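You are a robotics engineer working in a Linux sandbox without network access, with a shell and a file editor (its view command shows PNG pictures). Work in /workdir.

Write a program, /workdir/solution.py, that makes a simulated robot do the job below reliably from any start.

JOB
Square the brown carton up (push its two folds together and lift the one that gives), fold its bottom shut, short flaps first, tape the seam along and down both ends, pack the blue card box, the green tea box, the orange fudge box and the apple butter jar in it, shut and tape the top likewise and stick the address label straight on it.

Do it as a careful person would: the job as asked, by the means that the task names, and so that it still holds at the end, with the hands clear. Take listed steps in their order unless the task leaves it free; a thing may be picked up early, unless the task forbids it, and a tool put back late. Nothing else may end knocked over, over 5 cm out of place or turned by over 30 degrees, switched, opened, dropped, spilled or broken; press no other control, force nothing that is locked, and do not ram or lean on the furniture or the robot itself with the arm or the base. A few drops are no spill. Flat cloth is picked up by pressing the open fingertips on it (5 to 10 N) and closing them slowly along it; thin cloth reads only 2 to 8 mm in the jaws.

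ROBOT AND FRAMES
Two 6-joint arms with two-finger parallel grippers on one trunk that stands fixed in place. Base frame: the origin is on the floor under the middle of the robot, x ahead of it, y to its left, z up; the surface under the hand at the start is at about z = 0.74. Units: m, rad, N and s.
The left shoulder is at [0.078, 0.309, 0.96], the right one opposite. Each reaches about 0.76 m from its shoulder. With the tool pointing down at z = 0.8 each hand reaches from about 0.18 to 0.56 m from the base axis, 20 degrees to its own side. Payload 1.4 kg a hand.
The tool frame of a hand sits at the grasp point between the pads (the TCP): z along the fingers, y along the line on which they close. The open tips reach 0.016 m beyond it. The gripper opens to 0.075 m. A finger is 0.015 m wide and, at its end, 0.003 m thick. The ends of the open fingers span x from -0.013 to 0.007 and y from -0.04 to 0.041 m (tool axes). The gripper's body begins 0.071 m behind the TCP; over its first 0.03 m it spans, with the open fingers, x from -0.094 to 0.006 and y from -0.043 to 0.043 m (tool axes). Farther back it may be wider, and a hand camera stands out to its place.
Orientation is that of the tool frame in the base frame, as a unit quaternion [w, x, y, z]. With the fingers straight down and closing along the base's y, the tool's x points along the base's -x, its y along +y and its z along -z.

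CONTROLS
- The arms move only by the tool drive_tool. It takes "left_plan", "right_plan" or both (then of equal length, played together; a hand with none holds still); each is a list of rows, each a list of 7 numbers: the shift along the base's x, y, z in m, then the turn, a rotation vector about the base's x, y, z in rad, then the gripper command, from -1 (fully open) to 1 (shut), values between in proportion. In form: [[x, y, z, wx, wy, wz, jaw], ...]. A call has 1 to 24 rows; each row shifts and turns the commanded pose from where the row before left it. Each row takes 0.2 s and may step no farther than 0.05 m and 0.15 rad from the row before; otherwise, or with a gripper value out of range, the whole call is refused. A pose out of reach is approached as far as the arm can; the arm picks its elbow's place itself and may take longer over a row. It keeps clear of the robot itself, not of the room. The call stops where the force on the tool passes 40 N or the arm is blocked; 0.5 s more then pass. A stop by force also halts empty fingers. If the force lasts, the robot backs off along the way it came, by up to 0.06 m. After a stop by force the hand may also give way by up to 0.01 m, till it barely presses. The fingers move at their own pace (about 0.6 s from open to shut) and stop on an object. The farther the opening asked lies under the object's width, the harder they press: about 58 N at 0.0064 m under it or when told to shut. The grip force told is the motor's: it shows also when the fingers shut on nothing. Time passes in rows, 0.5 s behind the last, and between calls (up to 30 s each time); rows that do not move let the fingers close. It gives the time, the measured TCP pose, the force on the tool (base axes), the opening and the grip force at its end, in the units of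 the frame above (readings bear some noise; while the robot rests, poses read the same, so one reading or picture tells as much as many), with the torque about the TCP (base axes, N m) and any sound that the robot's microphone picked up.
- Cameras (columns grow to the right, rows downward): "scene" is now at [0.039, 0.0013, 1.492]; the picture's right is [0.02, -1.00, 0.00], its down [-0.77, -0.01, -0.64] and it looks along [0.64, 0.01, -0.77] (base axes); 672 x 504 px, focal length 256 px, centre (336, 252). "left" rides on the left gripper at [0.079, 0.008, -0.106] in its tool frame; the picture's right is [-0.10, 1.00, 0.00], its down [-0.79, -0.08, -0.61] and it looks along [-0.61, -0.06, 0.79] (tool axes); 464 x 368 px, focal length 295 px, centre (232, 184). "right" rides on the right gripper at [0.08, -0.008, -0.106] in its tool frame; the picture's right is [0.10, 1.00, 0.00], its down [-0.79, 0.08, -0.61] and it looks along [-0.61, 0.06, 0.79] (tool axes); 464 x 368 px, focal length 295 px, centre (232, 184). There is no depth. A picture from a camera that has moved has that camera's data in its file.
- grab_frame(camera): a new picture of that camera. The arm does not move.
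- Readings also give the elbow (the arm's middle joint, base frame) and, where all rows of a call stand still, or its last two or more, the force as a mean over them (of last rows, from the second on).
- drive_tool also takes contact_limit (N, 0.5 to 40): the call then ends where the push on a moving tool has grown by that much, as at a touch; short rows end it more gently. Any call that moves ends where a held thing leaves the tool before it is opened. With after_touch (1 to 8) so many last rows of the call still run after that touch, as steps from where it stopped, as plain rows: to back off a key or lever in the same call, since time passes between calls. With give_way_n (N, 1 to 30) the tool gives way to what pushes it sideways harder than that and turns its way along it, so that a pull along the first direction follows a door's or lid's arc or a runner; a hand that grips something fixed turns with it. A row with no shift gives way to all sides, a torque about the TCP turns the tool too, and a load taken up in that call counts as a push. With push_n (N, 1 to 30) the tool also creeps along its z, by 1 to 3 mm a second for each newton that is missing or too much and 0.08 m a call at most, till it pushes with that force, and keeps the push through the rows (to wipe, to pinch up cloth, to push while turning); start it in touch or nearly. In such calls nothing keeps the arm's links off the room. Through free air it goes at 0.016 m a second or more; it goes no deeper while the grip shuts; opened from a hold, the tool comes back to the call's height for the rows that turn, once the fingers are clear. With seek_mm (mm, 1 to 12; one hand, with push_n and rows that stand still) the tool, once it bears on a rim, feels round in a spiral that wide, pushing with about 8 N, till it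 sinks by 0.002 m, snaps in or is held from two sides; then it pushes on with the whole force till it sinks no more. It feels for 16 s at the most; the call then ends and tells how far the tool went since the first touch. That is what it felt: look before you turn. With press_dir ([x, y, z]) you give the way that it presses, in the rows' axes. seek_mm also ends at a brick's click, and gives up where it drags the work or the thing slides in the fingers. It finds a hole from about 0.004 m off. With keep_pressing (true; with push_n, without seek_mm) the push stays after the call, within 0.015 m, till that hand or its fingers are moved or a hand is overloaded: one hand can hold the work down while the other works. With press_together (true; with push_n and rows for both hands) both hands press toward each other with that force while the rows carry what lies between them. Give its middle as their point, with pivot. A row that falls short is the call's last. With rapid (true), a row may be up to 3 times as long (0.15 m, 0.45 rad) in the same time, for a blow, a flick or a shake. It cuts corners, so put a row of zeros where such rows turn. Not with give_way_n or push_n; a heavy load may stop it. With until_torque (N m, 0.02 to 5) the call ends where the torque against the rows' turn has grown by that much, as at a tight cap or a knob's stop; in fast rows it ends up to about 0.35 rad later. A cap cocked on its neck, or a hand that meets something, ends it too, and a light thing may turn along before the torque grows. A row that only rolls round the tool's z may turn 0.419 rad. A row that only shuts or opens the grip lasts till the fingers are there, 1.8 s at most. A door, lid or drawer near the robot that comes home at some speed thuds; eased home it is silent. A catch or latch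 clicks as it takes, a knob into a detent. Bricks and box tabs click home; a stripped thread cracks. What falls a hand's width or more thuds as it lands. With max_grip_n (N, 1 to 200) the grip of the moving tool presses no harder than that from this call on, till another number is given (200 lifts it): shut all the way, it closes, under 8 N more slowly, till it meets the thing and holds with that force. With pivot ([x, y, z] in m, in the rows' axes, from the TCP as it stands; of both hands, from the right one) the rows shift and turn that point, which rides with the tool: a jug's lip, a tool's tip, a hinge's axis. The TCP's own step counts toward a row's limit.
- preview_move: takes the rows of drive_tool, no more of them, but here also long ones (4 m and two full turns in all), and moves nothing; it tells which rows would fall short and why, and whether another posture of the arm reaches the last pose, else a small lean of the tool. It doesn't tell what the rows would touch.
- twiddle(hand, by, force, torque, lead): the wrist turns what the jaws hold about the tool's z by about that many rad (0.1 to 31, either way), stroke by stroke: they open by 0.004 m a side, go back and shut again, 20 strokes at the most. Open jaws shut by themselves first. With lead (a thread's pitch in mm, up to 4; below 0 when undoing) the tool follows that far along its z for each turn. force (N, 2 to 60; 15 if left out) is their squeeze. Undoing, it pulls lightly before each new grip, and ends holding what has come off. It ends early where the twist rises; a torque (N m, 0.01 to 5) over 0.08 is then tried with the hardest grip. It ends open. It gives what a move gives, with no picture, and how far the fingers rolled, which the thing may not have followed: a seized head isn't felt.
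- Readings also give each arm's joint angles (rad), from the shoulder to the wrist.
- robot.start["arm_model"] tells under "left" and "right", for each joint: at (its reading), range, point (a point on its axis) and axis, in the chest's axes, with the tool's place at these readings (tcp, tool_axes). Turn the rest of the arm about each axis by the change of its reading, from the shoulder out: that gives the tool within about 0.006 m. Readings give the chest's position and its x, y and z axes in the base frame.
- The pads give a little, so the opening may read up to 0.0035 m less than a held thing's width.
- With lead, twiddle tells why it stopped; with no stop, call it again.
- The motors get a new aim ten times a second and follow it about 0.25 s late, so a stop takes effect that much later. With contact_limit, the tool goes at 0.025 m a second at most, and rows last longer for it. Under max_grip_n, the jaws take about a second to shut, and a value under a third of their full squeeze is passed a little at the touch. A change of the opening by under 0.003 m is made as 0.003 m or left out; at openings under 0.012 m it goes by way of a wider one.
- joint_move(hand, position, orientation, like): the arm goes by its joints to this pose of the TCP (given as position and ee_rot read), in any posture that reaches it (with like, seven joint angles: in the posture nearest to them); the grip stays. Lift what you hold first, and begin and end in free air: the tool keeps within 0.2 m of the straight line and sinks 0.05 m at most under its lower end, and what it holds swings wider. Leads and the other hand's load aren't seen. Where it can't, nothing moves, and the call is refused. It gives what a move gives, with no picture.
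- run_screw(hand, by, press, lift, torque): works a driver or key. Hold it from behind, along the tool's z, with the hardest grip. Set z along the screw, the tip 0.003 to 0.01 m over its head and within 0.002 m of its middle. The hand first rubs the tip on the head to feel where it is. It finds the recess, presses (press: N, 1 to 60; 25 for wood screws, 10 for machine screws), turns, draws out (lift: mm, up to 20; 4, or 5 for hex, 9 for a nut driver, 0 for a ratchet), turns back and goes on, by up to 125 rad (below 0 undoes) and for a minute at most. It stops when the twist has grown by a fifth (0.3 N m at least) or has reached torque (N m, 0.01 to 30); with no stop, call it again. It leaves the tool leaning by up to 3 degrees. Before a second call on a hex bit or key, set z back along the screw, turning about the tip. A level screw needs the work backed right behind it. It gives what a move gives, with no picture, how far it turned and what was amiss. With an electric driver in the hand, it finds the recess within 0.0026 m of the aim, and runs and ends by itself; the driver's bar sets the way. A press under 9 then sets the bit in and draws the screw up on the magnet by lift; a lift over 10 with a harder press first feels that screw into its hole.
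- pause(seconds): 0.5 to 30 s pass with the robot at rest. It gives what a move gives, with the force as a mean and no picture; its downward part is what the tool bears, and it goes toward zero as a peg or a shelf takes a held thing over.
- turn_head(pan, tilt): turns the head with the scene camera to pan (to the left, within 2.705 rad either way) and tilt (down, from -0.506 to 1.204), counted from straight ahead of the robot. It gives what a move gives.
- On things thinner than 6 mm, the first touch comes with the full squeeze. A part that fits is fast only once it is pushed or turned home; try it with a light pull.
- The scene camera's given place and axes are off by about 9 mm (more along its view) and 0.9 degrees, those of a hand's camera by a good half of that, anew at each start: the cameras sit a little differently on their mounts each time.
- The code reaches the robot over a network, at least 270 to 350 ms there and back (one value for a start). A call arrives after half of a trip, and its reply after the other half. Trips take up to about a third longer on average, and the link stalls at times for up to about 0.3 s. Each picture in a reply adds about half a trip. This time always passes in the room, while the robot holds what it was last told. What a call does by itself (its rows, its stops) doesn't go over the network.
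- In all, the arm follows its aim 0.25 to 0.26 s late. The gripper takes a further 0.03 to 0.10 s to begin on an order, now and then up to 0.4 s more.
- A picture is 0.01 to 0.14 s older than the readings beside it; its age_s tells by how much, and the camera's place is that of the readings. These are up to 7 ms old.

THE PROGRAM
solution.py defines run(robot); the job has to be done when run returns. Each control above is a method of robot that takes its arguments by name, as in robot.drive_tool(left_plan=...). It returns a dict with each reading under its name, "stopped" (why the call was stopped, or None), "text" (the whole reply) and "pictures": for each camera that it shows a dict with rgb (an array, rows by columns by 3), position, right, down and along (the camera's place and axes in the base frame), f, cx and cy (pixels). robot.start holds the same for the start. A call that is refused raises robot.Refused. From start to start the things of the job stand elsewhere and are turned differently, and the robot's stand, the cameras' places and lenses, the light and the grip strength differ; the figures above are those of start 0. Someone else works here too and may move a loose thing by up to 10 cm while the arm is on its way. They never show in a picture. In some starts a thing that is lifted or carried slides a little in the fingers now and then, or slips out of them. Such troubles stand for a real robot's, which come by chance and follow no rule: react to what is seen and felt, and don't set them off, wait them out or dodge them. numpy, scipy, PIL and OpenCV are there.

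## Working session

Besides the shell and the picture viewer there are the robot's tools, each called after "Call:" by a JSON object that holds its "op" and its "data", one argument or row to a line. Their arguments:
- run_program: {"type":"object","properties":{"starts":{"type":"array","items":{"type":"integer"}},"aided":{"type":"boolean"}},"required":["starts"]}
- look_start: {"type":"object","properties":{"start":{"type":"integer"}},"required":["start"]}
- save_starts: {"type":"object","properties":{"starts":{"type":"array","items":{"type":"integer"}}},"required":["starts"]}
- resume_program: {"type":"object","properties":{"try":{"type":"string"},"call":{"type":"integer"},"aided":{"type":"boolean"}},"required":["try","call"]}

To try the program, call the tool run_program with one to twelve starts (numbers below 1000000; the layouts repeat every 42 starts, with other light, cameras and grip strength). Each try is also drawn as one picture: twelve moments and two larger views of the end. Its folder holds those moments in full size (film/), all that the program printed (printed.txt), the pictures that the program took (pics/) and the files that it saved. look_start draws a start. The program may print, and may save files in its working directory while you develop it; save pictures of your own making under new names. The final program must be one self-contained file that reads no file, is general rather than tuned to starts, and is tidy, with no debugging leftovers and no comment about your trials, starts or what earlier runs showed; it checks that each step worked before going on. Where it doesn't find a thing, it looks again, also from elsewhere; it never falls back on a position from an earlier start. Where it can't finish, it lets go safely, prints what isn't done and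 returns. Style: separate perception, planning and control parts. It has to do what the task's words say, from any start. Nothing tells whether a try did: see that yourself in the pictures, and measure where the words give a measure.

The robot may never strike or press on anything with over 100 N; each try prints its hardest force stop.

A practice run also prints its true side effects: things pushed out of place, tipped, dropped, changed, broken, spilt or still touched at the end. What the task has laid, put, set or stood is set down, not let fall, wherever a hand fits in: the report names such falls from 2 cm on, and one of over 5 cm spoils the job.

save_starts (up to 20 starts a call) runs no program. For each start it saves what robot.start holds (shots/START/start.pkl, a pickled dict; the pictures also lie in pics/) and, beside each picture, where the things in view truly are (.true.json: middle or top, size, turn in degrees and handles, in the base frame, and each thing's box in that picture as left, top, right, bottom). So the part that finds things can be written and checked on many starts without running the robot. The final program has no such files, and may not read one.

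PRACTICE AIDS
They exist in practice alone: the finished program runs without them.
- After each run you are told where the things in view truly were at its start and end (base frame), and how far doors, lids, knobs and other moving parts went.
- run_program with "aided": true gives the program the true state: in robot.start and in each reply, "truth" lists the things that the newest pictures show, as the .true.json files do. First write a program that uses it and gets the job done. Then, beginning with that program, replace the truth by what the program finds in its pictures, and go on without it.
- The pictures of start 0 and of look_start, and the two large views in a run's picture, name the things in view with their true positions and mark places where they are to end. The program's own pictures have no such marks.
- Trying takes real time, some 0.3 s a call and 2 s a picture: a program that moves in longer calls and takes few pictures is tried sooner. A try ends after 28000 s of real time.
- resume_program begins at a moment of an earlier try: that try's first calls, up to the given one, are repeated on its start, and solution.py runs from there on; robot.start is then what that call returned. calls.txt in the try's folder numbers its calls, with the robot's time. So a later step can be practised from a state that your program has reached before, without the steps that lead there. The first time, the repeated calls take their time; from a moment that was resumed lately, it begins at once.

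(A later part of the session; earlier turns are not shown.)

Call:
{"op": "run_program", "data": {
  "starts": [313,314,315,316,318,319,320,321,322,323,324,325],
  "aided": false
}}

```text
start 313: the program ran to its end; ended at 2361 s after 1180 calls; force stops 0; side effects: none; picture: runs/117_start313/film.png
truly, at the start (base frame, m): brown carton middle [0.449, -0.17, 0.742], turned -87.0 degrees; blue card box middle [0.434, 0.144, 0.75], turned -100.0 degrees; brown carton inside top [0.404, -0.172, 0.823], turned -87.0 degrees; green tea box middle [0.302, 0.18, 0.759], turned 10.0 degrees; orange fudge box middle [0.436, 0.259, 0.755], turned 123.0 degrees; apple butter jar middle [0.615, 0.021, 0.764], turned 136.0 degrees; address label middle [0.565, 0.14, 0.815], turned -90.0 degrees; brown carton left bottom flap middle [0.36, -0.144, 0.748], turned to 0.0 degrees (shut 90.0, open 0.0); brown carton front bottom flap middle [0.358, -0.174, 0.742], turned to 0.0 degrees (shut 90.0, open 0.0); brown carton left wall middle [0.447, -0.14, 0.748], turned to 2.0 degrees (shut 90.0, open 0.0); brown carton back bottom flap middle [0.365, -0.334, 0.751], turned to 0.0 degrees (shut 90.0, open 0.0); brown carton left top flap middle [0.535, -0.136, 0.748], turned to 0.0 degrees (shut 90.0, open 0.0); brown carton front top flap middle [0.54, -0.166, 0.742], turned to 0.0 degrees (shut 90.0, open 0.0); brown carton back wall middle [0.456, -0.329, 0.751], turned to 178.0 degrees (shut 90.0, open 0.0); label feeder middle [0.591, 0.14, 0.777], turned -90.0 degrees; brown carton back top flap middle [0.547, -0.325, 0.751], turned to 0.0 degrees (shut 90.0, open 0.0)
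truly, at the end (base frame, m): orange fudge box middle [0.423, -0.13, 0.8], turned 128.0 degrees; apple butter jar middle [0.497, -0.104, 0.791], turned 31.0 degrees; address label middle [0.436, -0.134, 0.845], turned -143.0 degrees
truly, parts that move: brown carton left bottom flap turns from 90 (shut) to 0 (open) degrees: 0 at the start, 0 to 113.5 on the way, 89.8 at the end; brown carton front bottom flap turns from 90 (shut) to 0 (open) degrees: 0 at the start, 0 to 91.1 on the way, 90.1 at the end; brown carton left wall turns from 90 (shut) to 0 (open) degrees: 2 at the start, 2 to 135 on the way, 88.7 at the end; brown carton back bottom flap turns from 90 (shut) to 0 (open) degrees: 0 at the start, -2.1 to 90.3 on the way, 90.1 at the end; brown carton left top flap turns from 90 (shut) to 0 (open) degrees: 0 at the start, -1.7 to 106.9 on the way, 89.9 at the end; brown carton front top flap turns from 90 (shut) to 0 (open) degrees: 0 at the start, -2.1 to 90.3 on the way, 90.2 at the end; brown carton back wall turns from 90 (shut) to 0 (open) degrees: 178 at the start, 45 to 178 on the way, 91.3 at the end; brown carton back top flap turns from 90 (shut) to 0 (open) degrees: 0 at the start, -1.5 to 90.7 on the way, 90.2 at the end
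Trying to make room: stopped in row 8 (left hand): the held thing left the tool; the commanded pose is now the measured one.
Trying to pack the blue card box: the right hand has no reach for the move.
Trying to pack the blue card box: the right hand has no reach for the move.
Trying to pack the blue card box: the right hand has no reach for the move.
Trying to pack the blue card box: the right hand has no reach for the move.
Trying to pack the blue card box: the right hand has no reach for the move.
Trying to pack the blue card box: the right hand has no reach for the move.
Trying to pack the blue card box: the right hand has no reach for the move.
Trying to pack the apple butter jar: the apple butter jar is not in the jaws as it should be.
Trying to pack the apple butter jar: the apple butter jar seems to have been moved.
Trying to pack the apple butter jar: the apple butter jar is not in the jaws as it should be.
Trying to pack the apple butter jar: the apple butter jar is not in the jaws as it should be.
Trying to pack the apple butter jar: the apple butter jar seems to have been moved.
Trying to pack the apple butter jar: the apple butter jar is not in the jaws as it should be.
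Trying to pack the apple butter jar: the apple butter jar seems to have been moved.
Trying to pack the apple butter jar: stopped in row 4 (right hand): the held thing left the tool; the commanded pose is now the measured one.
Trying to pack the apple butter jar: the apple butter jar seems to have been moved.
The carton is packed, taped and labelled.

start 314: the program ran to its end; ended at 1903 s after 924 calls; force stops 0; side effects: none; picture: runs/117_start314/film.png
truly, at the start (base frame, m): blue card box middle [0.457, 0.044, 0.75], turned 180.0 degrees; brown carton inside top [0.416, -0.154, 0.823], turned -107.0 degrees; green tea box middle [0.34, 0.185, 0.759], turned -122.0 degrees; orange fudge box middle [0.449, 0.159, 0.755], turned -75.0 degrees; apple butter jar middle [0.645, -0.033, 0.764], turned 118.0 degrees; address label middle [0.622, 0.126, 0.815], turned -53.0 degrees; brown carton left bottom flap middle [0.383, -0.112, 0.748], turned to 0.0 degrees (shut 90.0, open 0.0); brown carton front bottom flap middle [0.371, -0.14, 0.742], turned to 0.0 degrees (shut 90.0, open 0.0); brown carton back bottom flap middle [0.325, -0.293, 0.751], turned to 0.0 degrees (shut 90.0, open 0.0); brown carton left wall middle [0.467, -0.137, 0.748], turned to 2.0 degrees (shut 90.0, open 0.0); brown carton back wall middle [0.413, -0.32, 0.751], turned to 178.0 degrees (shut 90.0, open 0.0); brown carton left top flap middle [0.551, -0.162, 0.748], turned to 0.0 degrees (shut 90.0, open 0.0); brown carton front top flap middle [0.546, -0.192, 0.742], turned to 0.0 degrees (shut 90.0, open 0.0); brown carton back top flap middle [0.5, -0.346, 0.751], turned to 0.0 degrees (shut 90.0, open 0.0)
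truly, at the end (base frame, m): brown carton middle [0.531, -0.096, 0.792], turned -50.0 degrees; blue card box middle [0.491, -0.119, 0.757], turned -50.0 degrees; apple butter jar middle [0.491, -0.119, 0.791], turned -92.0 degrees; address label middle [0.441, -0.161, 0.845], turned -141.0 degrees
truly, parts that move: brown carton left bottom flap turns from 90 (shut) to 0 (open) degrees: 0 at the start, 0 to 113.8 on the way, 89.7 at the end; brown carton front bottom flap turns from 90 (shut) to 0 (open) degrees: 0 at the start, -0.1 to 90.6 on the way, 90 at the end; brown carton back bottom flap turns from 90 (shut) to 0 (open) degrees: 0 at the start, -2.3 to 90.3 on the way, 90 at the end; brown carton left wall turns from 90 (shut) to 0 (open) degrees: 2 at the start, 2 to 135 on the way, 90.8 at the end; brown carton back wall turns from 90 (shut) to 0 (open) degrees: 178 at the start, 45 to 178 on the way, 89.2 at the end; brown carton left top flap turns from 90 (shut) to 0 (open) degrees: 0 at the start, -1.5 to 106.7 on the way, 89.9 at the end; brown carton front top flap turns from 90 (shut) to 0 (open) degrees: 0 at the start, -2.1 to 90.3 on the way, 90.1 at the end; brown carton back top flap turns from 90 (shut) to 0 (open) degrees: 0 at the start, -1.5 to 91 on the way, 90.2 at the end
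The carton is packed, taped and labelled.

start 315: the program ran to its end; ended at 1525 s after 622 calls; force stops 0; side effects: none; picture: runs/117_start315/film.png
truly, at the start (base frame, m): brown carton middle [0.404, -0.132, 0.742], turned -107.0 degrees; blue card box middle [0.222, -0.047, 0.75], turned -12.0 degrees; brown carton inside top [0.361, -0.119, 0.823], turned -107.0 degrees; green tea box middle [0.381, 0.194, 0.759], turned 10.0 degrees; orange fudge box middle [0.394, 0.31, 0.755], turned -46.0 degrees; apple butter jar middle [0.42, 0.087, 0.764], turned -20.0 degrees; address label middle [0.528, 0.133, 0.815], turned -86.0 degrees; brown carton back wall middle [0.358, -0.285, 0.751], turned to 178.0 degrees (shut 90.0, open 0.0); brown carton left wall middle [0.412, -0.103, 0.748], turned to 2.0 degrees (shut 90.0, open 0.0); brown carton back bottom flap middle [0.27, -0.258, 0.751], turned to 0.0 degrees (shut 90.0, open 0.0); brown carton front bottom flap middle [0.316, -0.105, 0.742], turned to 0.0 degrees (shut 90.0, open 0.0); brown carton back top flap middle [0.445, -0.311, 0.751], turned to 0.0 degrees (shut 90.0, open 0.0); brown carton left bottom flap middle [0.329, -0.078, 0.748], turned to 0.0 degrees (shut 90.0, open 0.0); brown carton front top flap middle [0.491, -0.158, 0.742], turned to 0.0 degrees (shut 90.0, open 0.0); brown carton left top flap middle [0.496, -0.128, 0.748], turned to 0.0 degrees (shut 90.0, open 0.0); label feeder middle [0.554, 0.135, 0.777], turned -86.0 degrees
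truly, at the end (base frame, m): brown carton middle [0.55, -0.05, 0.792], turned -59.0 degrees; blue card box middle [0.222, -0.047, 0.75], turned -12.0 degrees; green tea box middle [0.327, 0.242, 0.759], turned -34.0 degrees; orange fudge box middle [0.394, 0.31, 0.755], turned -46.0 degrees; apple butter jar middle [0.236, 0.181, 0.764], turned -65.0 degrees; address label middle [0.528, 0.133, 0.815], turned -86.0 degrees; red tape gun middle [0.327, -0.602, 0.769], turned 11.0 degrees
truly, parts that move: brown carton back wall turns from 90 (shut) to 0 (open) degrees: 178 at the start, 45 to 178 on the way, 90.9 at the end; brown carton left wall turns from 90 (shut) to 0 (open) degrees: 2 at the start, 2 to 135 on the way, 89.1 at the end; brown carton back bottom flap turns from 90 (shut) to 0 (open) degrees: 0 at the start, -2 to 90.3 on the way, 90.2 at the end; brown carton front bottom flap turns from 90 (shut) to 0 (open) degrees: 0 at the start, -0.7 to 91.3 on the way, 90.1 at the end; brown carton back top flap turns from 90 (shut) to 0 (open) degrees: 0 at the start, 0 to 2.9 on the way, 1.3 at the end; brown carton left bottom flap turns from 90 (shut) to 0 (open) degrees: 0 at the start, 0 to 115.6 on the way, 89.9 at the end; brown carton front top flap turns from 90 (shut) to 0 (open) degrees: 0 at the start, -2.1 to 2.9 on the way, 1.2 at the end; brown carton left top flap turns from 90 (shut) to 0 (open) degrees: 0 at the start, -0.3 to 0 on the way, -0.3 at the end
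Trying to pack the blue card box: there is no place for the blue card box.
Trying to pack the blue card box: there is no place for the blue card box.
Trying to pack the blue card box: there is no place for the blue card box.
Trying to pack the blue card box: the right arm fell short.
Trying to pack the blue card box: there is no place for the blue card box.
Trying to pack the blue card box: the right arm fell short.
Trying to pack the blue card box: the right arm fell short.
Trying to pack the blue card box: the right arm fell short.
Trying to pack the blue card box: there is no place for the blue card box.
Trying to pack the blue card box: the right arm fell short.
Trying to pack the blue card box: the right arm fell short.
Trying to pack the blue card box: the right arm fell short.
Not done: pack the blue card box; pack the green tea box; pack the orange fudge box; pack the apple butter jar; fold the top shut; tape the top; stick the label on; put the tape gun back.

start 316: the program ran to its end; ended at 1837 s after 909 calls; force stops 0; side effects: none; picture: runs/117_start316/film.png
truly, at the start (base frame, m): brown carton middle [0.325, -0.038, 0.742], turned -91.0 degrees; blue card box middle [0.547, 0.069, 0.75], turned -60.0 degrees; brown carton inside top [0.28, -0.037, 0.823], turned -91.0 degrees; green tea box middle [0.284, 0.255, 0.759], turned 98.0 degrees; orange fudge box middle [0.359, 0.276, 0.755], turned -93.0 degrees; apple butter jar middle [0.379, 0.178, 0.764], turned 180.0 degrees; address label middle [0.495, 0.231, 0.815], turned -62.0 degrees; brown carton left bottom flap middle [0.238, -0.006, 0.748], turned to 0.0 degrees (shut 90.0, open 0.0); brown carton left wall middle [0.325, -0.008, 0.748], turned to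 2.0 degrees (shut 90.0, open 0.0); brown carton front bottom flap middle [0.234, -0.036, 0.742], turned to 0.0 degrees (shut 90.0, open 0.0); brown carton left top flap middle [0.413, -0.009, 0.748], turned to 0.0 degrees (shut 90.0, open 0.0); brown carton front top flap middle [0.416, -0.039, 0.742], turned to 0.0 degrees (shut 90.0, open 0.0); brown carton back bottom flap middle [0.231, -0.196, 0.751], turned to 0.0 degrees (shut 90.0, open 0.0); brown carton back wall middle [0.323, -0.198, 0.751], turned to 178.0 degrees (shut 90.0, open 0.0); label feeder middle [0.518, 0.243, 0.777], turned -62.0 degrees; brown carton back top flap middle [0.414, -0.199, 0.751], turned to 0.0 degrees (shut 90.0, open 0.0)
truly, at the end (base frame, m): brown carton middle [0.529, -0.061, 0.792], turned -54.0 degrees; apple butter jar middle [0.49, -0.075, 0.791], turned 120.0 degrees; address label middle [0.434, -0.116, 0.845], turned -142.0 degrees
truly, parts that move: brown carton left bottom flap turns from 90 (shut) to 0 (open) degrees: 0 at the start, 0 to 114.4 on the way, 89.7 at the end; brown carton left wall turns from 90 (shut) to 0 (open) degrees: 2 at the start, 2 to 135 on the way, 89.3 at the end; brown carton front bottom flap turns from 90 (shut) to 0 (open) degrees: 0 at the start, -0.1 to 90.9 on the way, 90 at the end; brown carton left top flap turns from 90 (shut) to 0 (open) degrees: 0 at the start, -2.3 to 106.5 on the way, 89.9 at the end; brown carton front top flap turns from 90 (shut) to 0 (open) degrees: 0 at the start, -4.3 to 90.3 on the way, 90.2 at the end; brown carton back bottom flap turns from 90 (shut) to 0 (open) degrees: 0 at the start, -2 to 90.3 on the way, 90 at the end; brown carton back wall turns from 90 (shut) to 0 (open) degrees: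 178 at the start, 45 to 178 on the way, 90.7 at the end; brown carton back top flap turns from 90 (shut) to 0 (open) degrees: 0 at the start, -1.5 to 90.8 on the way, 90.2 at the end
The carton is packed, taped and labelled.

start 318: the program ran to its end; ended at 1749 s after 888 calls; force stops 0; side effects: none; picture: runs/117_start318/film.png
truly, at the start (base frame, m): blue card box middle [0.334, 0.072, 0.75], turned -39.0 degrees; brown carton inside top [0.375, -0.17, 0.823], turned -90.0 degrees; green tea box middle [0.315, 0.173, 0.759], turned 1.0 degrees; orange fudge box middle [0.431, 0.177, 0.755], turned -104.0 degrees; apple butter jar middle [0.546, -0.022, 0.764], turned 84.0 degrees; address label middle [0.565, 0.09, 0.815], turned -90.0 degrees; brown carton front bottom flap middle [0.329, -0.17, 0.742], turned to 0.0 degrees (shut 90.0, open 0.0); brown carton left bottom flap middle [0.333, -0.14, 0.748], turned to 0.0 degrees (shut 90.0, open 0.0); brown carton left wall middle [0.42, -0.14, 0.748], turned to 2.0 degrees (shut 90.0, open 0.0); brown carton back bottom flap middle [0.329, -0.33, 0.751], turned to 0.0 degrees (shut 90.0, open 0.0); brown carton back wall middle [0.42, -0.33, 0.751], turned to 178.0 degrees (shut 90.0, open 0.0); brown carton left top flap middle [0.507, -0.14, 0.748], turned to 0.0 degrees (shut 90.0, open 0.0); brown carton front top flap middle [0.511, -0.17, 0.742], turned to 0.0 degrees (shut 90.0, open 0.0); brown carton back top flap middle [0.511, -0.33, 0.751], turned to 0.0 degrees (shut 90.0, open 0.0); red tape gun middle [0.434, -0.586, 0.769], turned 10.0 degrees; label feeder middle [0.591, 0.09, 0.777], turned -90.0 degrees
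truly, at the end (base frame, m): apple butter jar middle [0.496, -0.132, 0.791], turned -119.0 degrees; address label middle [0.444, -0.163, 0.845], turned -142.0 degrees
truly, parts that move: brown carton front bottom flap turns from 90 (shut) to 0 (open) degrees: 0 at the start, -1 to 90.9 on the way, 90 at the end; brown carton left bottom flap turns from 90 (shut) to 0 (open) degrees: 0 at the start, 0 to 113.5 on the way, 89.7 at the end; brown carton left wall turns from 90 (shut) to 0 (open) degrees: 2 at the start, 2 to 135 on the way, 90.2 at the end; brown carton back bottom flap turns from 90 (shut) to 0 (open) degrees: 0 at the start, -2.1 to 90.3 on the way, 90 at the end; brown carton back wall turns from 90 (shut) to 0 (open) degrees: 178 at the start, 45 to 178 on the way, 89.8 at the end; brown carton left top flap turns from 90 (shut) to 0 (open) degrees: 0 at the start, -2.1 to 106.8 on the way, 89.9 at the end; brown carton front top flap turns from 90 (shut) to 0 (open) degrees: 0 at the start, -2.1 to 90.3 on the way, 90.2 at the end; brown carton back top flap turns from 90 (shut) to 0 (open) degrees: 0 at the start, -1.5 to 90.8 on the way, 90.2 at the end
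Trying to make room: the apple butter jar seems to have been moved.
The carton is packed, taped and labelled.

start 319: the program ran to its end; ended at 1944 s after 973 calls; force stops 0; side effects: none; picture: runs/117_start319/film.png
truly, at the start (base frame, m): blue card box middle [0.256, 0.182, 0.75], turned 141.0 degrees; brown carton inside top [0.307, -0.076, 0.823], turned -88.0 degrees; green tea box middle [0.35, 0.316, 0.759], turned -76.0 degrees; orange fudge box middle [0.366, 0.184, 0.755], turned -71.0 degrees; apple butter jar middle [0.45, 0.118, 0.764], turned 153.0 degrees; address label middle [0.466, 0.241, 0.815], turned -98.0 degrees; brown carton left bottom flap middle [0.264, -0.047, 0.748], turned to 0.0 degrees (shut 90.0, open 0.0); brown carton front bottom flap middle [0.261, -0.077, 0.742], turned to 0.0 degrees (shut 90.0, open 0.0); brown carton left wall middle [0.351, -0.044, 0.748], turned to 2.0 degrees (shut 90.0, open 0.0); brown carton back bottom flap middle [0.265, -0.237, 0.751], turned to 0.0 degrees (shut 90.0, open 0.0); brown carton back wall middle [0.356, -0.234, 0.751], turned to 178.0 degrees (shut 90.0, open 0.0); brown carton left top flap middle [0.439, -0.042, 0.748], turned to 0.0 degrees (shut 90.0, open 0.0); brown carton front top flap middle [0.443, -0.072, 0.742], turned to 0.0 degrees (shut 90.0, open 0.0); brown carton back top flap middle [0.448, -0.232, 0.751], turned to 0.0 degrees (shut 90.0, open 0.0); label feeder middle [0.492, 0.237, 0.777], turned -98.0 degrees; leaflet middle [0.66, -0.08, 0.873], turned -98.0 degrees
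truly, at the end (base frame, m): brown carton middle [0.509, -0.057, 0.792], turned -51.0 degrees; orange fudge box middle [0.409, -0.11, 0.8], turned 129.0 degrees; apple butter jar middle [0.481, -0.076, 0.791], turned -56.0 degrees; address label middle [0.466, -0.076, 0.845], turned -143.0 degrees
truly, parts that move: brown carton left bottom flap turns from 90 (shut) to 0 (open) degrees: 0 at the start, 0 to 113.8 on the way, 89.7 at the end; brown carton front bottom flap turns from 90 (shut) to 0 (open) degrees: 0 at the start, -0.1 to 90.6 on the way, 90 at the end; brown carton left wall turns from 90 (shut) to 0 (open) degrees: 2 at the start, 2 to 135 on the way, 91.2 at the end; brown carton back bottom flap turns from 90 (shut) to 0 (open) degrees: 0 at the start, -2.1 to 90.4 on the way, 90 at the end; brown carton back wall turns from 90 (shut) to 0 (open) degrees: 178 at the start, 45 to 178 on the way, 88.8 at the end; brown carton left top flap turns from 90 (shut) to 0 (open) degrees: 0 at the start, -2.1 to 106.9 on the way, 89.9 at the end; brown carton front top flap turns from 90 (shut) to 0 (open) degrees: 0 at the start, -2.1 to 90.3 on the way, 90.2 at the end; brown carton back top flap turns from 90 (shut) to 0 (open) degrees: 0 at the start, -1.5 to 90.9 on the way, 90.2 at the end
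Trying to square the carton: the fingertip does not find the lower flap.
Trying to pack the blue card box: the blue card box seems to have been moved.
The carton is packed, taped and labelled.

start 320: the program ran to its end; ended at 1979 s after 977 calls; force stops 0; side effects: none; picture: runs/117_start320/film.png
truly, at the start (base frame, m): blue card box middle [0.6, 0.081, 0.75], turned 91.0 degrees; brown carton inside top [0.398, -0.258, 0.823], turned -79.0 degrees; green tea box middle [0.477, 0.039, 0.759], turned -143.0 degrees; orange fudge box middle [0.57, 0.213, 0.755], turned -106.0 degrees; apple butter jar middle [0.539, -0.073, 0.764], turned -97.0 degrees; address label middle [0.701, 0.07, 0.815], turned -64.0 degrees; brown carton left bottom flap middle [0.35, -0.237, 0.748], turned to 0.0 degrees (shut 90.0, open 0.0); brown carton front bottom flap middle [0.352, -0.267, 0.742], turned to 0.0 degrees (shut 90.0, open 0.0); brown carton left wall middle [0.436, -0.22, 0.748], turned to 2.0 degrees (shut 90.0, open 0.0); brown carton back bottom flap middle [0.382, -0.424, 0.751], turned to 0.0 degrees (shut 90.0, open 0.0); brown carton left top flap middle [0.522, -0.204, 0.748], turned to 0.0 degrees (shut 90.0, open 0.0); brown carton back wall middle [0.472, -0.407, 0.751], turned to 178.0 degrees (shut 90.0, open 0.0); brown carton front top flap middle [0.532, -0.233, 0.742], turned to 0.0 degrees (shut 90.0, open 0.0); brown carton back top flap middle [0.561, -0.39, 0.751], turned to 0.0 degrees (shut 90.0, open 0.0)
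truly, at the end (base frame, m): apple butter jar middle [0.494, -0.1, 0.791], turned 3.0 degrees; address label middle [0.437, -0.141, 0.845], turned -145.0 degrees
truly, parts that move: brown carton left bottom flap turns from 90 (shut) to 0 (open) degrees: 0 at the start, 0 to 114.6 on the way, 89.7 at the end; brown carton front bottom flap turns from 90 (shut) to 0 (open) degrees: 0 at the start, 0 to 91.1 on the way, 90 at the end; brown carton left wall turns from 90 (shut) to 0 (open) degrees: 2 at the start, 2 to 135 on the way, 89.3 at the end; brown carton back bottom flap turns from 90 (shut) to 0 (open) degrees: 0 at the start, -2.1 to 90.3 on the way, 90 at the end; brown carton left top flap turns from 90 (shut) to 0 (open) degrees: 0 at the start, -2.2 to 106.7 on the way, 89.9 at the end; brown carton back wall turns from 90 (shut) to 0 (open) degrees: 178 at the start, 45 to 178 on the way, 90.7 at the end; brown carton front top flap turns from 90 (shut) to 0 (open) degrees: 0 at the start, -2.1 to 90.3 on the way, 90.2 at the end; brown carton back top flap turns from 90 (shut) to 0 (open) degrees: 0 at the start, -1.5 to 90.5 on the way, 90.2 at the end
Trying to make room: the green tea box is not in the jaws as it should be.
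Trying to pack the blue card box: the blue card box seems to have been moved.
Trying to pack the green tea box: the right hand has no reach for the move.
The carton is packed, taped and labelled.

start 321: the program ran to its end; ended at 1775 s after 908 calls; force stops 0; side effects: none; picture: runs/117_start321/film.png
truly, at the start (base frame, m): blue card box middle [0.282, 0.284, 0.75], turned 146.0 degrees; brown carton inside top [0.339, -0.122, 0.823], turned -115.0 degrees; green tea box middle [0.407, 0.249, 0.759], turned -149.0 degrees; orange fudge box middle [0.36, 0.107, 0.755], turned 156.0 degrees; apple butter jar middle [0.255, 0.062, 0.764], turned 111.0 degrees; address label middle [0.522, 0.12, 0.815], turned -88.0 degrees; brown carton left bottom flap middle [0.313, -0.077, 0.748], turned to 0.0 degrees (shut 90.0, open 0.0); brown carton front bottom flap middle [0.297, -0.103, 0.742], turned to 0.0 degrees (shut 90.0, open 0.0); brown carton left wall middle [0.392, -0.114, 0.748], turned to 2.0 degrees (shut 90.0, open 0.0); brown carton back bottom flap middle [0.23, -0.248, 0.751], turned to 0.0 degrees (shut 90.0, open 0.0); brown carton left top flap middle [0.472, -0.15, 0.748], turned to 0.0 degrees (shut 90.0, open 0.0); brown carton front top flap middle [0.463, -0.179, 0.742], turned to 0.0 degrees (shut 90.0, open 0.0); brown carton back wall middle [0.313, -0.286, 0.751], turned to 178.0 degrees (shut 90.0, open 0.0); brown carton back top flap middle [0.396, -0.324, 0.751], turned to 0.0 degrees (shut 90.0, open 0.0); label feeder middle [0.548, 0.121, 0.777], turned -88.0 degrees; leaflet middle [0.668, -0.263, 0.873], turned -92.0 degrees
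truly, at the end (base frame, m): brown carton middle [0.528, -0.048, 0.792], turned -51.0 degrees; orange fudge box middle [0.43, -0.108, 0.799], turned -50.0 degrees; apple butter jar middle [0.489, -0.067, 0.791], turned -5.0 degrees; address label middle [0.486, -0.073, 0.845], turned -141.0 degrees; red tape gun middle [0.363, -0.561, 0.769], turned 18.0 degrees
truly, parts that move: brown carton left bottom flap turns from 90 (shut) to 0 (open) degrees: 0 at the start, 0 to 113.3 on the way, 89.7 at the end; brown carton front bottom flap turns from 90 (shut) to 0 (open) degrees: 0 at the start, -0.1 to 91 on the way, 90 at the end; brown carton left wall turns from 90 (shut) to 0 (open) degrees: 2 at the start, 2 to 135 on the way, 88.2 at the end; brown carton back bottom flap turns from 90 (shut) to 0 (open) degrees: 0 at the start, -2.1 to 90.3 on the way, 90 at the end; brown carton left top flap turns from 90 (shut) to 0 (open) degrees: 0 at the start, -2.2 to 106.8 on the way, 90 at the end; brown carton front top flap turns from 90 (shut) to 0 (open) degrees: 0 at the start, -2.1 to 90.3 on the way, 90.2 at the end; brown carton back wall turns from 90 (shut) to 0 (open) degrees: 178 at the start, 45 to 178 on the way, 91.8 at the end; brown carton back top flap turns from 90 (shut) to 0 (open) degrees: 0 at the start, -1.6 to 90.6 on the way, 90.2 at the end
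The carton is packed, taped and labelled.

start 322: the program ran to its end; ended at 1728 s after 866 calls; force stops 0; side effects: none; picture: runs/117_start322/film.png
truly, at the start (base frame, m): brown carton middle [0.402, -0.072, 0.742], turned -84.0 degrees; blue card box middle [0.303, 0.11, 0.75], turned -22.0 degrees; brown carton inside top [0.357, -0.077, 0.823], turned -84.0 degrees; green tea box middle [0.361, 0.309, 0.759], turned 104.0 degrees; orange fudge box middle [0.458, 0.248, 0.755], turned 18.0 degrees; apple butter jar middle [0.425, 0.099, 0.764], turned -135.0 degrees; address label middle [0.578, 0.158, 0.815], turned -97.0 degrees; brown carton left bottom flap middle [0.311, -0.052, 0.748], turned to 0.0 degrees (shut 90.0, open 0.0); brown carton front bottom flap middle [0.311, -0.082, 0.742], turned to 0.0 degrees (shut 90.0, open 0.0); brown carton left wall middle [0.398, -0.042, 0.748], turned to 2.0 degrees (shut 90.0, open 0.0); brown carton back bottom flap middle [0.328, -0.241, 0.751], turned to 0.0 degrees (shut 90.0, open 0.0); brown carton left top flap middle [0.485, -0.032, 0.748], turned to 0.0 degrees (shut 90.0, open 0.0); brown carton back wall middle [0.419, -0.231, 0.751], turned to 178.0 degrees (shut 90.0, open 0.0); brown carton front top flap middle [0.492, -0.062, 0.742], turned to 0.0 degrees (shut 90.0, open 0.0); brown carton back top flap middle [0.51, -0.221, 0.751], turned to 0.0 degrees (shut 90.0, open 0.0); label feeder middle [0.604, 0.155, 0.777], turned -97.0 degrees
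truly, at the end (base frame, m): brown carton middle [0.535, -0.061, 0.792], turned -51.0 degrees; apple butter jar middle [0.495, -0.083, 0.791], turned 69.0 degrees; address label middle [0.446, -0.12, 0.845], turned -140.0 degrees
truly, parts that move: brown carton left bottom flap turns from 90 (shut) to 0 (open) degrees: 0 at the start, 0 to 111.5 on the way, 89.7 at the end; brown carton front bottom flap turns from 90 (shut) to 0 (open) degrees: 0 at the start, -0.2 to 90.6 on the way, 90 at the end; brown carton left wall turns from 90 (shut) to 0 (open) degrees: 2 at the start, 2 to 135 on the way, 89.5 at the end; brown carton back bottom flap turns from 90 (shut) to 0 (open) degrees: 0 at the start, -1.9 to 90.3 on the way, 90 at the end; brown carton left top flap turns from 90 (shut) to 0 (open) degrees: 0 at the start, -2.1 to 106.7 on the way, 89.9 at the end; brown carton back wall turns from 90 (shut) to 0 (open) degrees: 178 at the start, 45 to 178 on the way, 90.5 at the end; brown carton front top flap turns from 90 (shut) to 0 (open) degrees: 0 at the start, -2.7 to 90.3 on the way, 90.2 at the end; brown carton back top flap turns from 90 (shut) to 0 (open) degrees: 0 at the start, -1.5 to 90.5 on the way, 90.2 at the end
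The carton is packed, taped and labelled.

start 323: the program ran to its end; ended at 1817 s after 915 calls; force stops 0; side effects: none; picture: runs/117_start323/film.png
truly, at the start (base frame, m): blue card box middle [0.266, 0.077, 0.75], turned 166.0 degrees; brown carton inside top [0.243, -0.119, 0.823], turned -84.0 degrees; green tea box middle [0.322, 0.192, 0.759], turned 52.0 degrees; orange fudge box middle [0.441, 0.204, 0.755], turned 70.0 degrees; apple butter jar middle [0.395, 0.066, 0.764], turned -46.0 degrees; address label middle [0.557, 0.141, 0.815], turned -62.0 degrees; brown carton left wall middle [0.284, -0.084, 0.748], turned to 2.0 degrees (shut 90.0, open 0.0); brown carton left top flap middle [0.371, -0.075, 0.748], turned to 0.0 degrees (shut 90.0, open 0.0); brown carton front top flap middle [0.378, -0.104, 0.742], turned to 0.0 degrees (shut 90.0, open 0.0); brown carton left bottom flap middle [0.197, -0.093, 0.748], turned to 0.0 degrees (shut 90.0, open 0.0); brown carton front bottom flap middle [0.197, -0.124, 0.742], turned to 0.0 degrees (shut 90.0, open 0.0); brown carton back wall middle [0.304, -0.273, 0.751], turned to 178.0 degrees (shut 90.0, open 0.0); brown carton back top flap middle [0.395, -0.263, 0.751], turned to 0.0 degrees (shut 90.0, open 0.0); brown carton back bottom flap middle [0.214, -0.283, 0.751], turned to 0.0 degrees (shut 90.0, open 0.0); red tape gun middle [0.361, -0.471, 0.769], turned 12.0 degrees; leaflet middle [0.675, -0.28, 0.873], turned -98.0 degrees
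truly, at the end (base frame, m): apple butter jar middle [0.493, -0.099, 0.791], turned 65.0 degrees; address label middle [0.438, -0.137, 0.845], turned -145.0 degrees; red tape gun middle [0.357, -0.469, 0.769], turned 12.0 degrees
truly, parts that move: brown carton left wall turns from 90 (shut) to 0 (open) degrees: 2 at the start, 2 to 135 on the way, 88.8 at the end; brown carton left top flap turns from 90 (shut) to 0 (open) degrees: 0 at the start, -2.2 to 106.8 on the way, 89.9 at the end; brown carton front top flap turns from 90 (shut) to 0 (open) degrees: 0 at the start, -2.1 to 90.3 on the way, 90.2 at the end; brown carton left bottom flap turns from 90 (shut) to 0 (open) degrees: 0 at the start, 0 to 113.6 on the way, 89.7 at the end; brown carton front bottom flap turns from 90 (shut) to 0 (open) degrees: 0 at the start, 0 to 91.1 on the way, 90 at the end; brown carton back wall turns from 90 (shut) to 0 (open) degrees: 178 at the start, 45 to 178 on the way, 91.2 at the end; brown carton back top flap turns from 90 (shut) to 0 (open) degrees: 0 at the start, -1.5 to 90.6 on the way, 90.2 at the end; brown carton back bottom flap turns from 90 (shut) to 0 (open) degrees: 0 at the start, -2.3 to 90.3 on the way, 90 at the end
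Trying to make room: the apple butter jar is not in the jaws as it should be.
The carton is packed, taped and labelled.

start 324: the program ran to its end; ended at 1839 s after 901 calls; force stops 0; side effects: none; picture: runs/117_start324/film.png
truly, at the start (base frame, m): brown carton middle [0.37, -0.07, 0.742], turned -90.0 degrees; blue card box middle [0.256, 0.131, 0.75], turned 38.0 degrees; brown carton inside top [0.325, -0.07, 0.823], turned -90.0 degrees; green tea box middle [0.275, 0.235, 0.759], turned -4.0 degrees; orange fudge box middle [0.357, 0.11, 0.755], turned 105.0 degrees; apple butter jar middle [0.349, 0.323, 0.764], turned 160.0 degrees; address label middle [0.515, 0.19, 0.815], turned -90.0 degrees; brown carton left bottom flap middle [0.283, -0.04, 0.748], turned to 0.0 degrees (shut 90.0, open 0.0); brown carton front bottom flap middle [0.279, -0.07, 0.742], turned to 0.0 degrees (shut 90.0, open 0.0); brown carton left wall middle [0.37, -0.04, 0.748], turned to 2.0 degrees (shut 90.0, open 0.0); brown carton back bottom flap middle [0.279, -0.23, 0.751], turned to 0.0 degrees (shut 90.0, open 0.0); brown carton left top flap middle [0.457, -0.04, 0.748], turned to 0.0 degrees (shut 90.0, open 0.0); brown carton front top flap middle [0.461, -0.07, 0.742], turned to 0.0 degrees (shut 90.0, open 0.0); brown carton back wall middle [0.37, -0.23, 0.751], turned to 178.0 degrees (shut 90.0, open 0.0); label feeder middle [0.541, 0.19, 0.777], turned -90.0 degrees; brown carton back top flap middle [0.461, -0.23, 0.751], turned to 0.0 degrees (shut 90.0, open 0.0)
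truly, at the end (base frame, m): apple butter jar middle [0.488, -0.08, 0.791], turned 117.0 degrees; address label middle [0.437, -0.121, 0.845], turned -142.0 degrees; red tape gun middle [0.383, -0.488, 0.769], turned 8.0 degrees
truly, parts that move: brown carton left bottom flap turns from 90 (shut) to 0 (open) degrees: 0 at the start, 0 to 114.6 on the way, 89.7 at the end; brown carton front bottom flap turns from 90 (shut) to 0 (open) degrees: 0 at the start, -0.5 to 90.7 on the way, 90 at the end; brown carton left wall turns from 90 (shut) to 0 (open) degrees: 2 at the start, 2 to 135 on the way, 90.5 at the end; brown carton back bottom flap turns from 90 (shut) to 0 (open) degrees: 0 at the start, -2.2 to 90.3 on the way, 90 at the end; brown carton left top flap turns from 90 (shut) to 0 (open) degrees: 0 at the start, -2.1 to 106.6 on the way, 89.9 at the end; brown carton front top flap turns from 90 (shut) to 0 (open) degrees: 0 at the start, -2.3 to 90.3 on the way, 90.2 at the end; brown carton back wall turns from 90 (shut) to 0 (open) degrees: 178 at the start, 45 to 178 on the way, 89.5 at the end; brown carton back top flap turns from 90 (shut) to 0 (open) degrees: 0 at the start, -1.3 to 90.8 on the way, 90.2 at the end
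Trying to pack the blue card box: stopped in row 4 (left hand): the held thing left the tool; the commanded pose is now the measured one.
The carton is packed, taped and labelled.

start 325: the program ran to its end; ended at 1876 s after 949 calls; force stops 0; side effects: none; picture: runs/117_start325/film.png
truly, at the start (base frame, m): brown carton middle [0.384, -0.083, 0.742], turned -109.0 degrees; blue card box middle [0.245, 0.116, 0.75], turned -93.0 degrees; brown carton inside top [0.342, -0.069, 0.823], turned -109.0 degrees; green tea box middle [0.249, 0.26, 0.759], turned 87.0 degrees; orange fudge box middle [0.36, 0.219, 0.755], turned 34.0 degrees; apple butter jar middle [0.468, 0.109, 0.764], turned 90.0 degrees; address label middle [0.501, 0.245, 0.815], turned -110.0 degrees; brown carton left bottom flap middle [0.311, -0.026, 0.748], turned to 0.0 degrees (shut 90.0, open 0.0); brown carton front bottom flap middle [0.298, -0.053, 0.742], turned to 0.0 degrees (shut 90.0, open 0.0); brown carton left wall middle [0.394, -0.055, 0.748], turned to 2.0 degrees (shut 90.0, open 0.0); brown carton back bottom flap middle [0.245, -0.204, 0.751], turned to 0.0 degrees (shut 90.0, open 0.0); brown carton back wall middle [0.331, -0.234, 0.751], turned to 178.0 degrees (shut 90.0, open 0.0); brown carton left top flap middle [0.476, -0.083, 0.748], turned to 0.0 degrees (shut 90.0, open 0.0); brown carton front top flap middle [0.47, -0.113, 0.742], turned to 0.0 degrees (shut 90.0, open 0.0); brown carton back top flap middle [0.418, -0.264, 0.751], turned to 0.0 degrees (shut 90.0, open 0.0); label feeder middle [0.525, 0.236, 0.777], turned -110.0 degrees
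truly, at the end (base frame, m): brown carton middle [0.526, -0.06, 0.792], turned -48.0 degrees; apple butter jar middle [0.484, -0.084, 0.791], turned 33.0 degrees; address label middle [0.436, -0.127, 0.845], turned -137.0 degrees
truly, parts that move: brown carton left bottom flap turns from 90 (shut) to 0 (open) degrees: 0 at the start, 0 to 112.3 on the way, 89.7 at the end; brown carton front bottom flap turns from 90 (shut) to 0 (open) degrees: 0 at the start, -1.8 to 90.5 on the way, 90 at the end; brown carton left wall turns from 90 (shut) to 0 (open) degrees: 2 at the start, 2 to 135 on the way, 91.4 at the end; brown carton back bottom flap turns from 90 (shut) to 0 (open) degrees: 0 at the start, -2.1 to 90.3 on the way, 90 at the end; brown carton back wall turns from 90 (shut) to 0 (open) degrees: 178 at the start, 45 to 178 on the way, 88.6 at the end; brown carton left top flap turns from 90 (shut) to 0 (open) degrees: 0 at the start, -1.5 to 106.7 on the way, 89.9 at the end; brown carton front top flap turns from 90 (shut) to 0 (open) degrees: 0 at the start, -2.8 to 90.3 on the way, 90.1 at the end; brown carton back top flap turns from 90 (shut) to 0 (open) degrees: 0 at the start, -1.6 to 90.9 on the way, 90.2 at the end
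Trying to tape the bottom: the tape has not stuck all the way.
The carton is packed, taped and labelled.
```

```bash
cd /workdir && cp solution.py solution_117.py && rm -rf src_117 && cp -r src src_117 && ls runs/117_start315 runs/117_start315/film; ls runs/117_start315/pics | wc -l; wc -l src/*
```

```text
runs/117_start315:
calls.txt
film
film.png
pics
printed.txt
solution.py

runs/117_start315/film:
00_0s.png
01_147s.png
02_457s.png
03_684s.png
04_823s.png
05_994s.png
06_1083s.png
07_1150s.png
08_1231s.png
09_1317s.png
10_1436s.png
11_1525s.png
198
   155 src/10_geometry.py
   149 src/20_robot.py
   297 src/30_things.py
   440 src/40_perception.py
   253 src/50_planning.py
   526 src/60_scripts.py
   193 src/65_places.py
   235 src/70_control.py
   118 src/75_eye.py
   717 src/80_job.py
    74 src/hook.py
  3157 total
```

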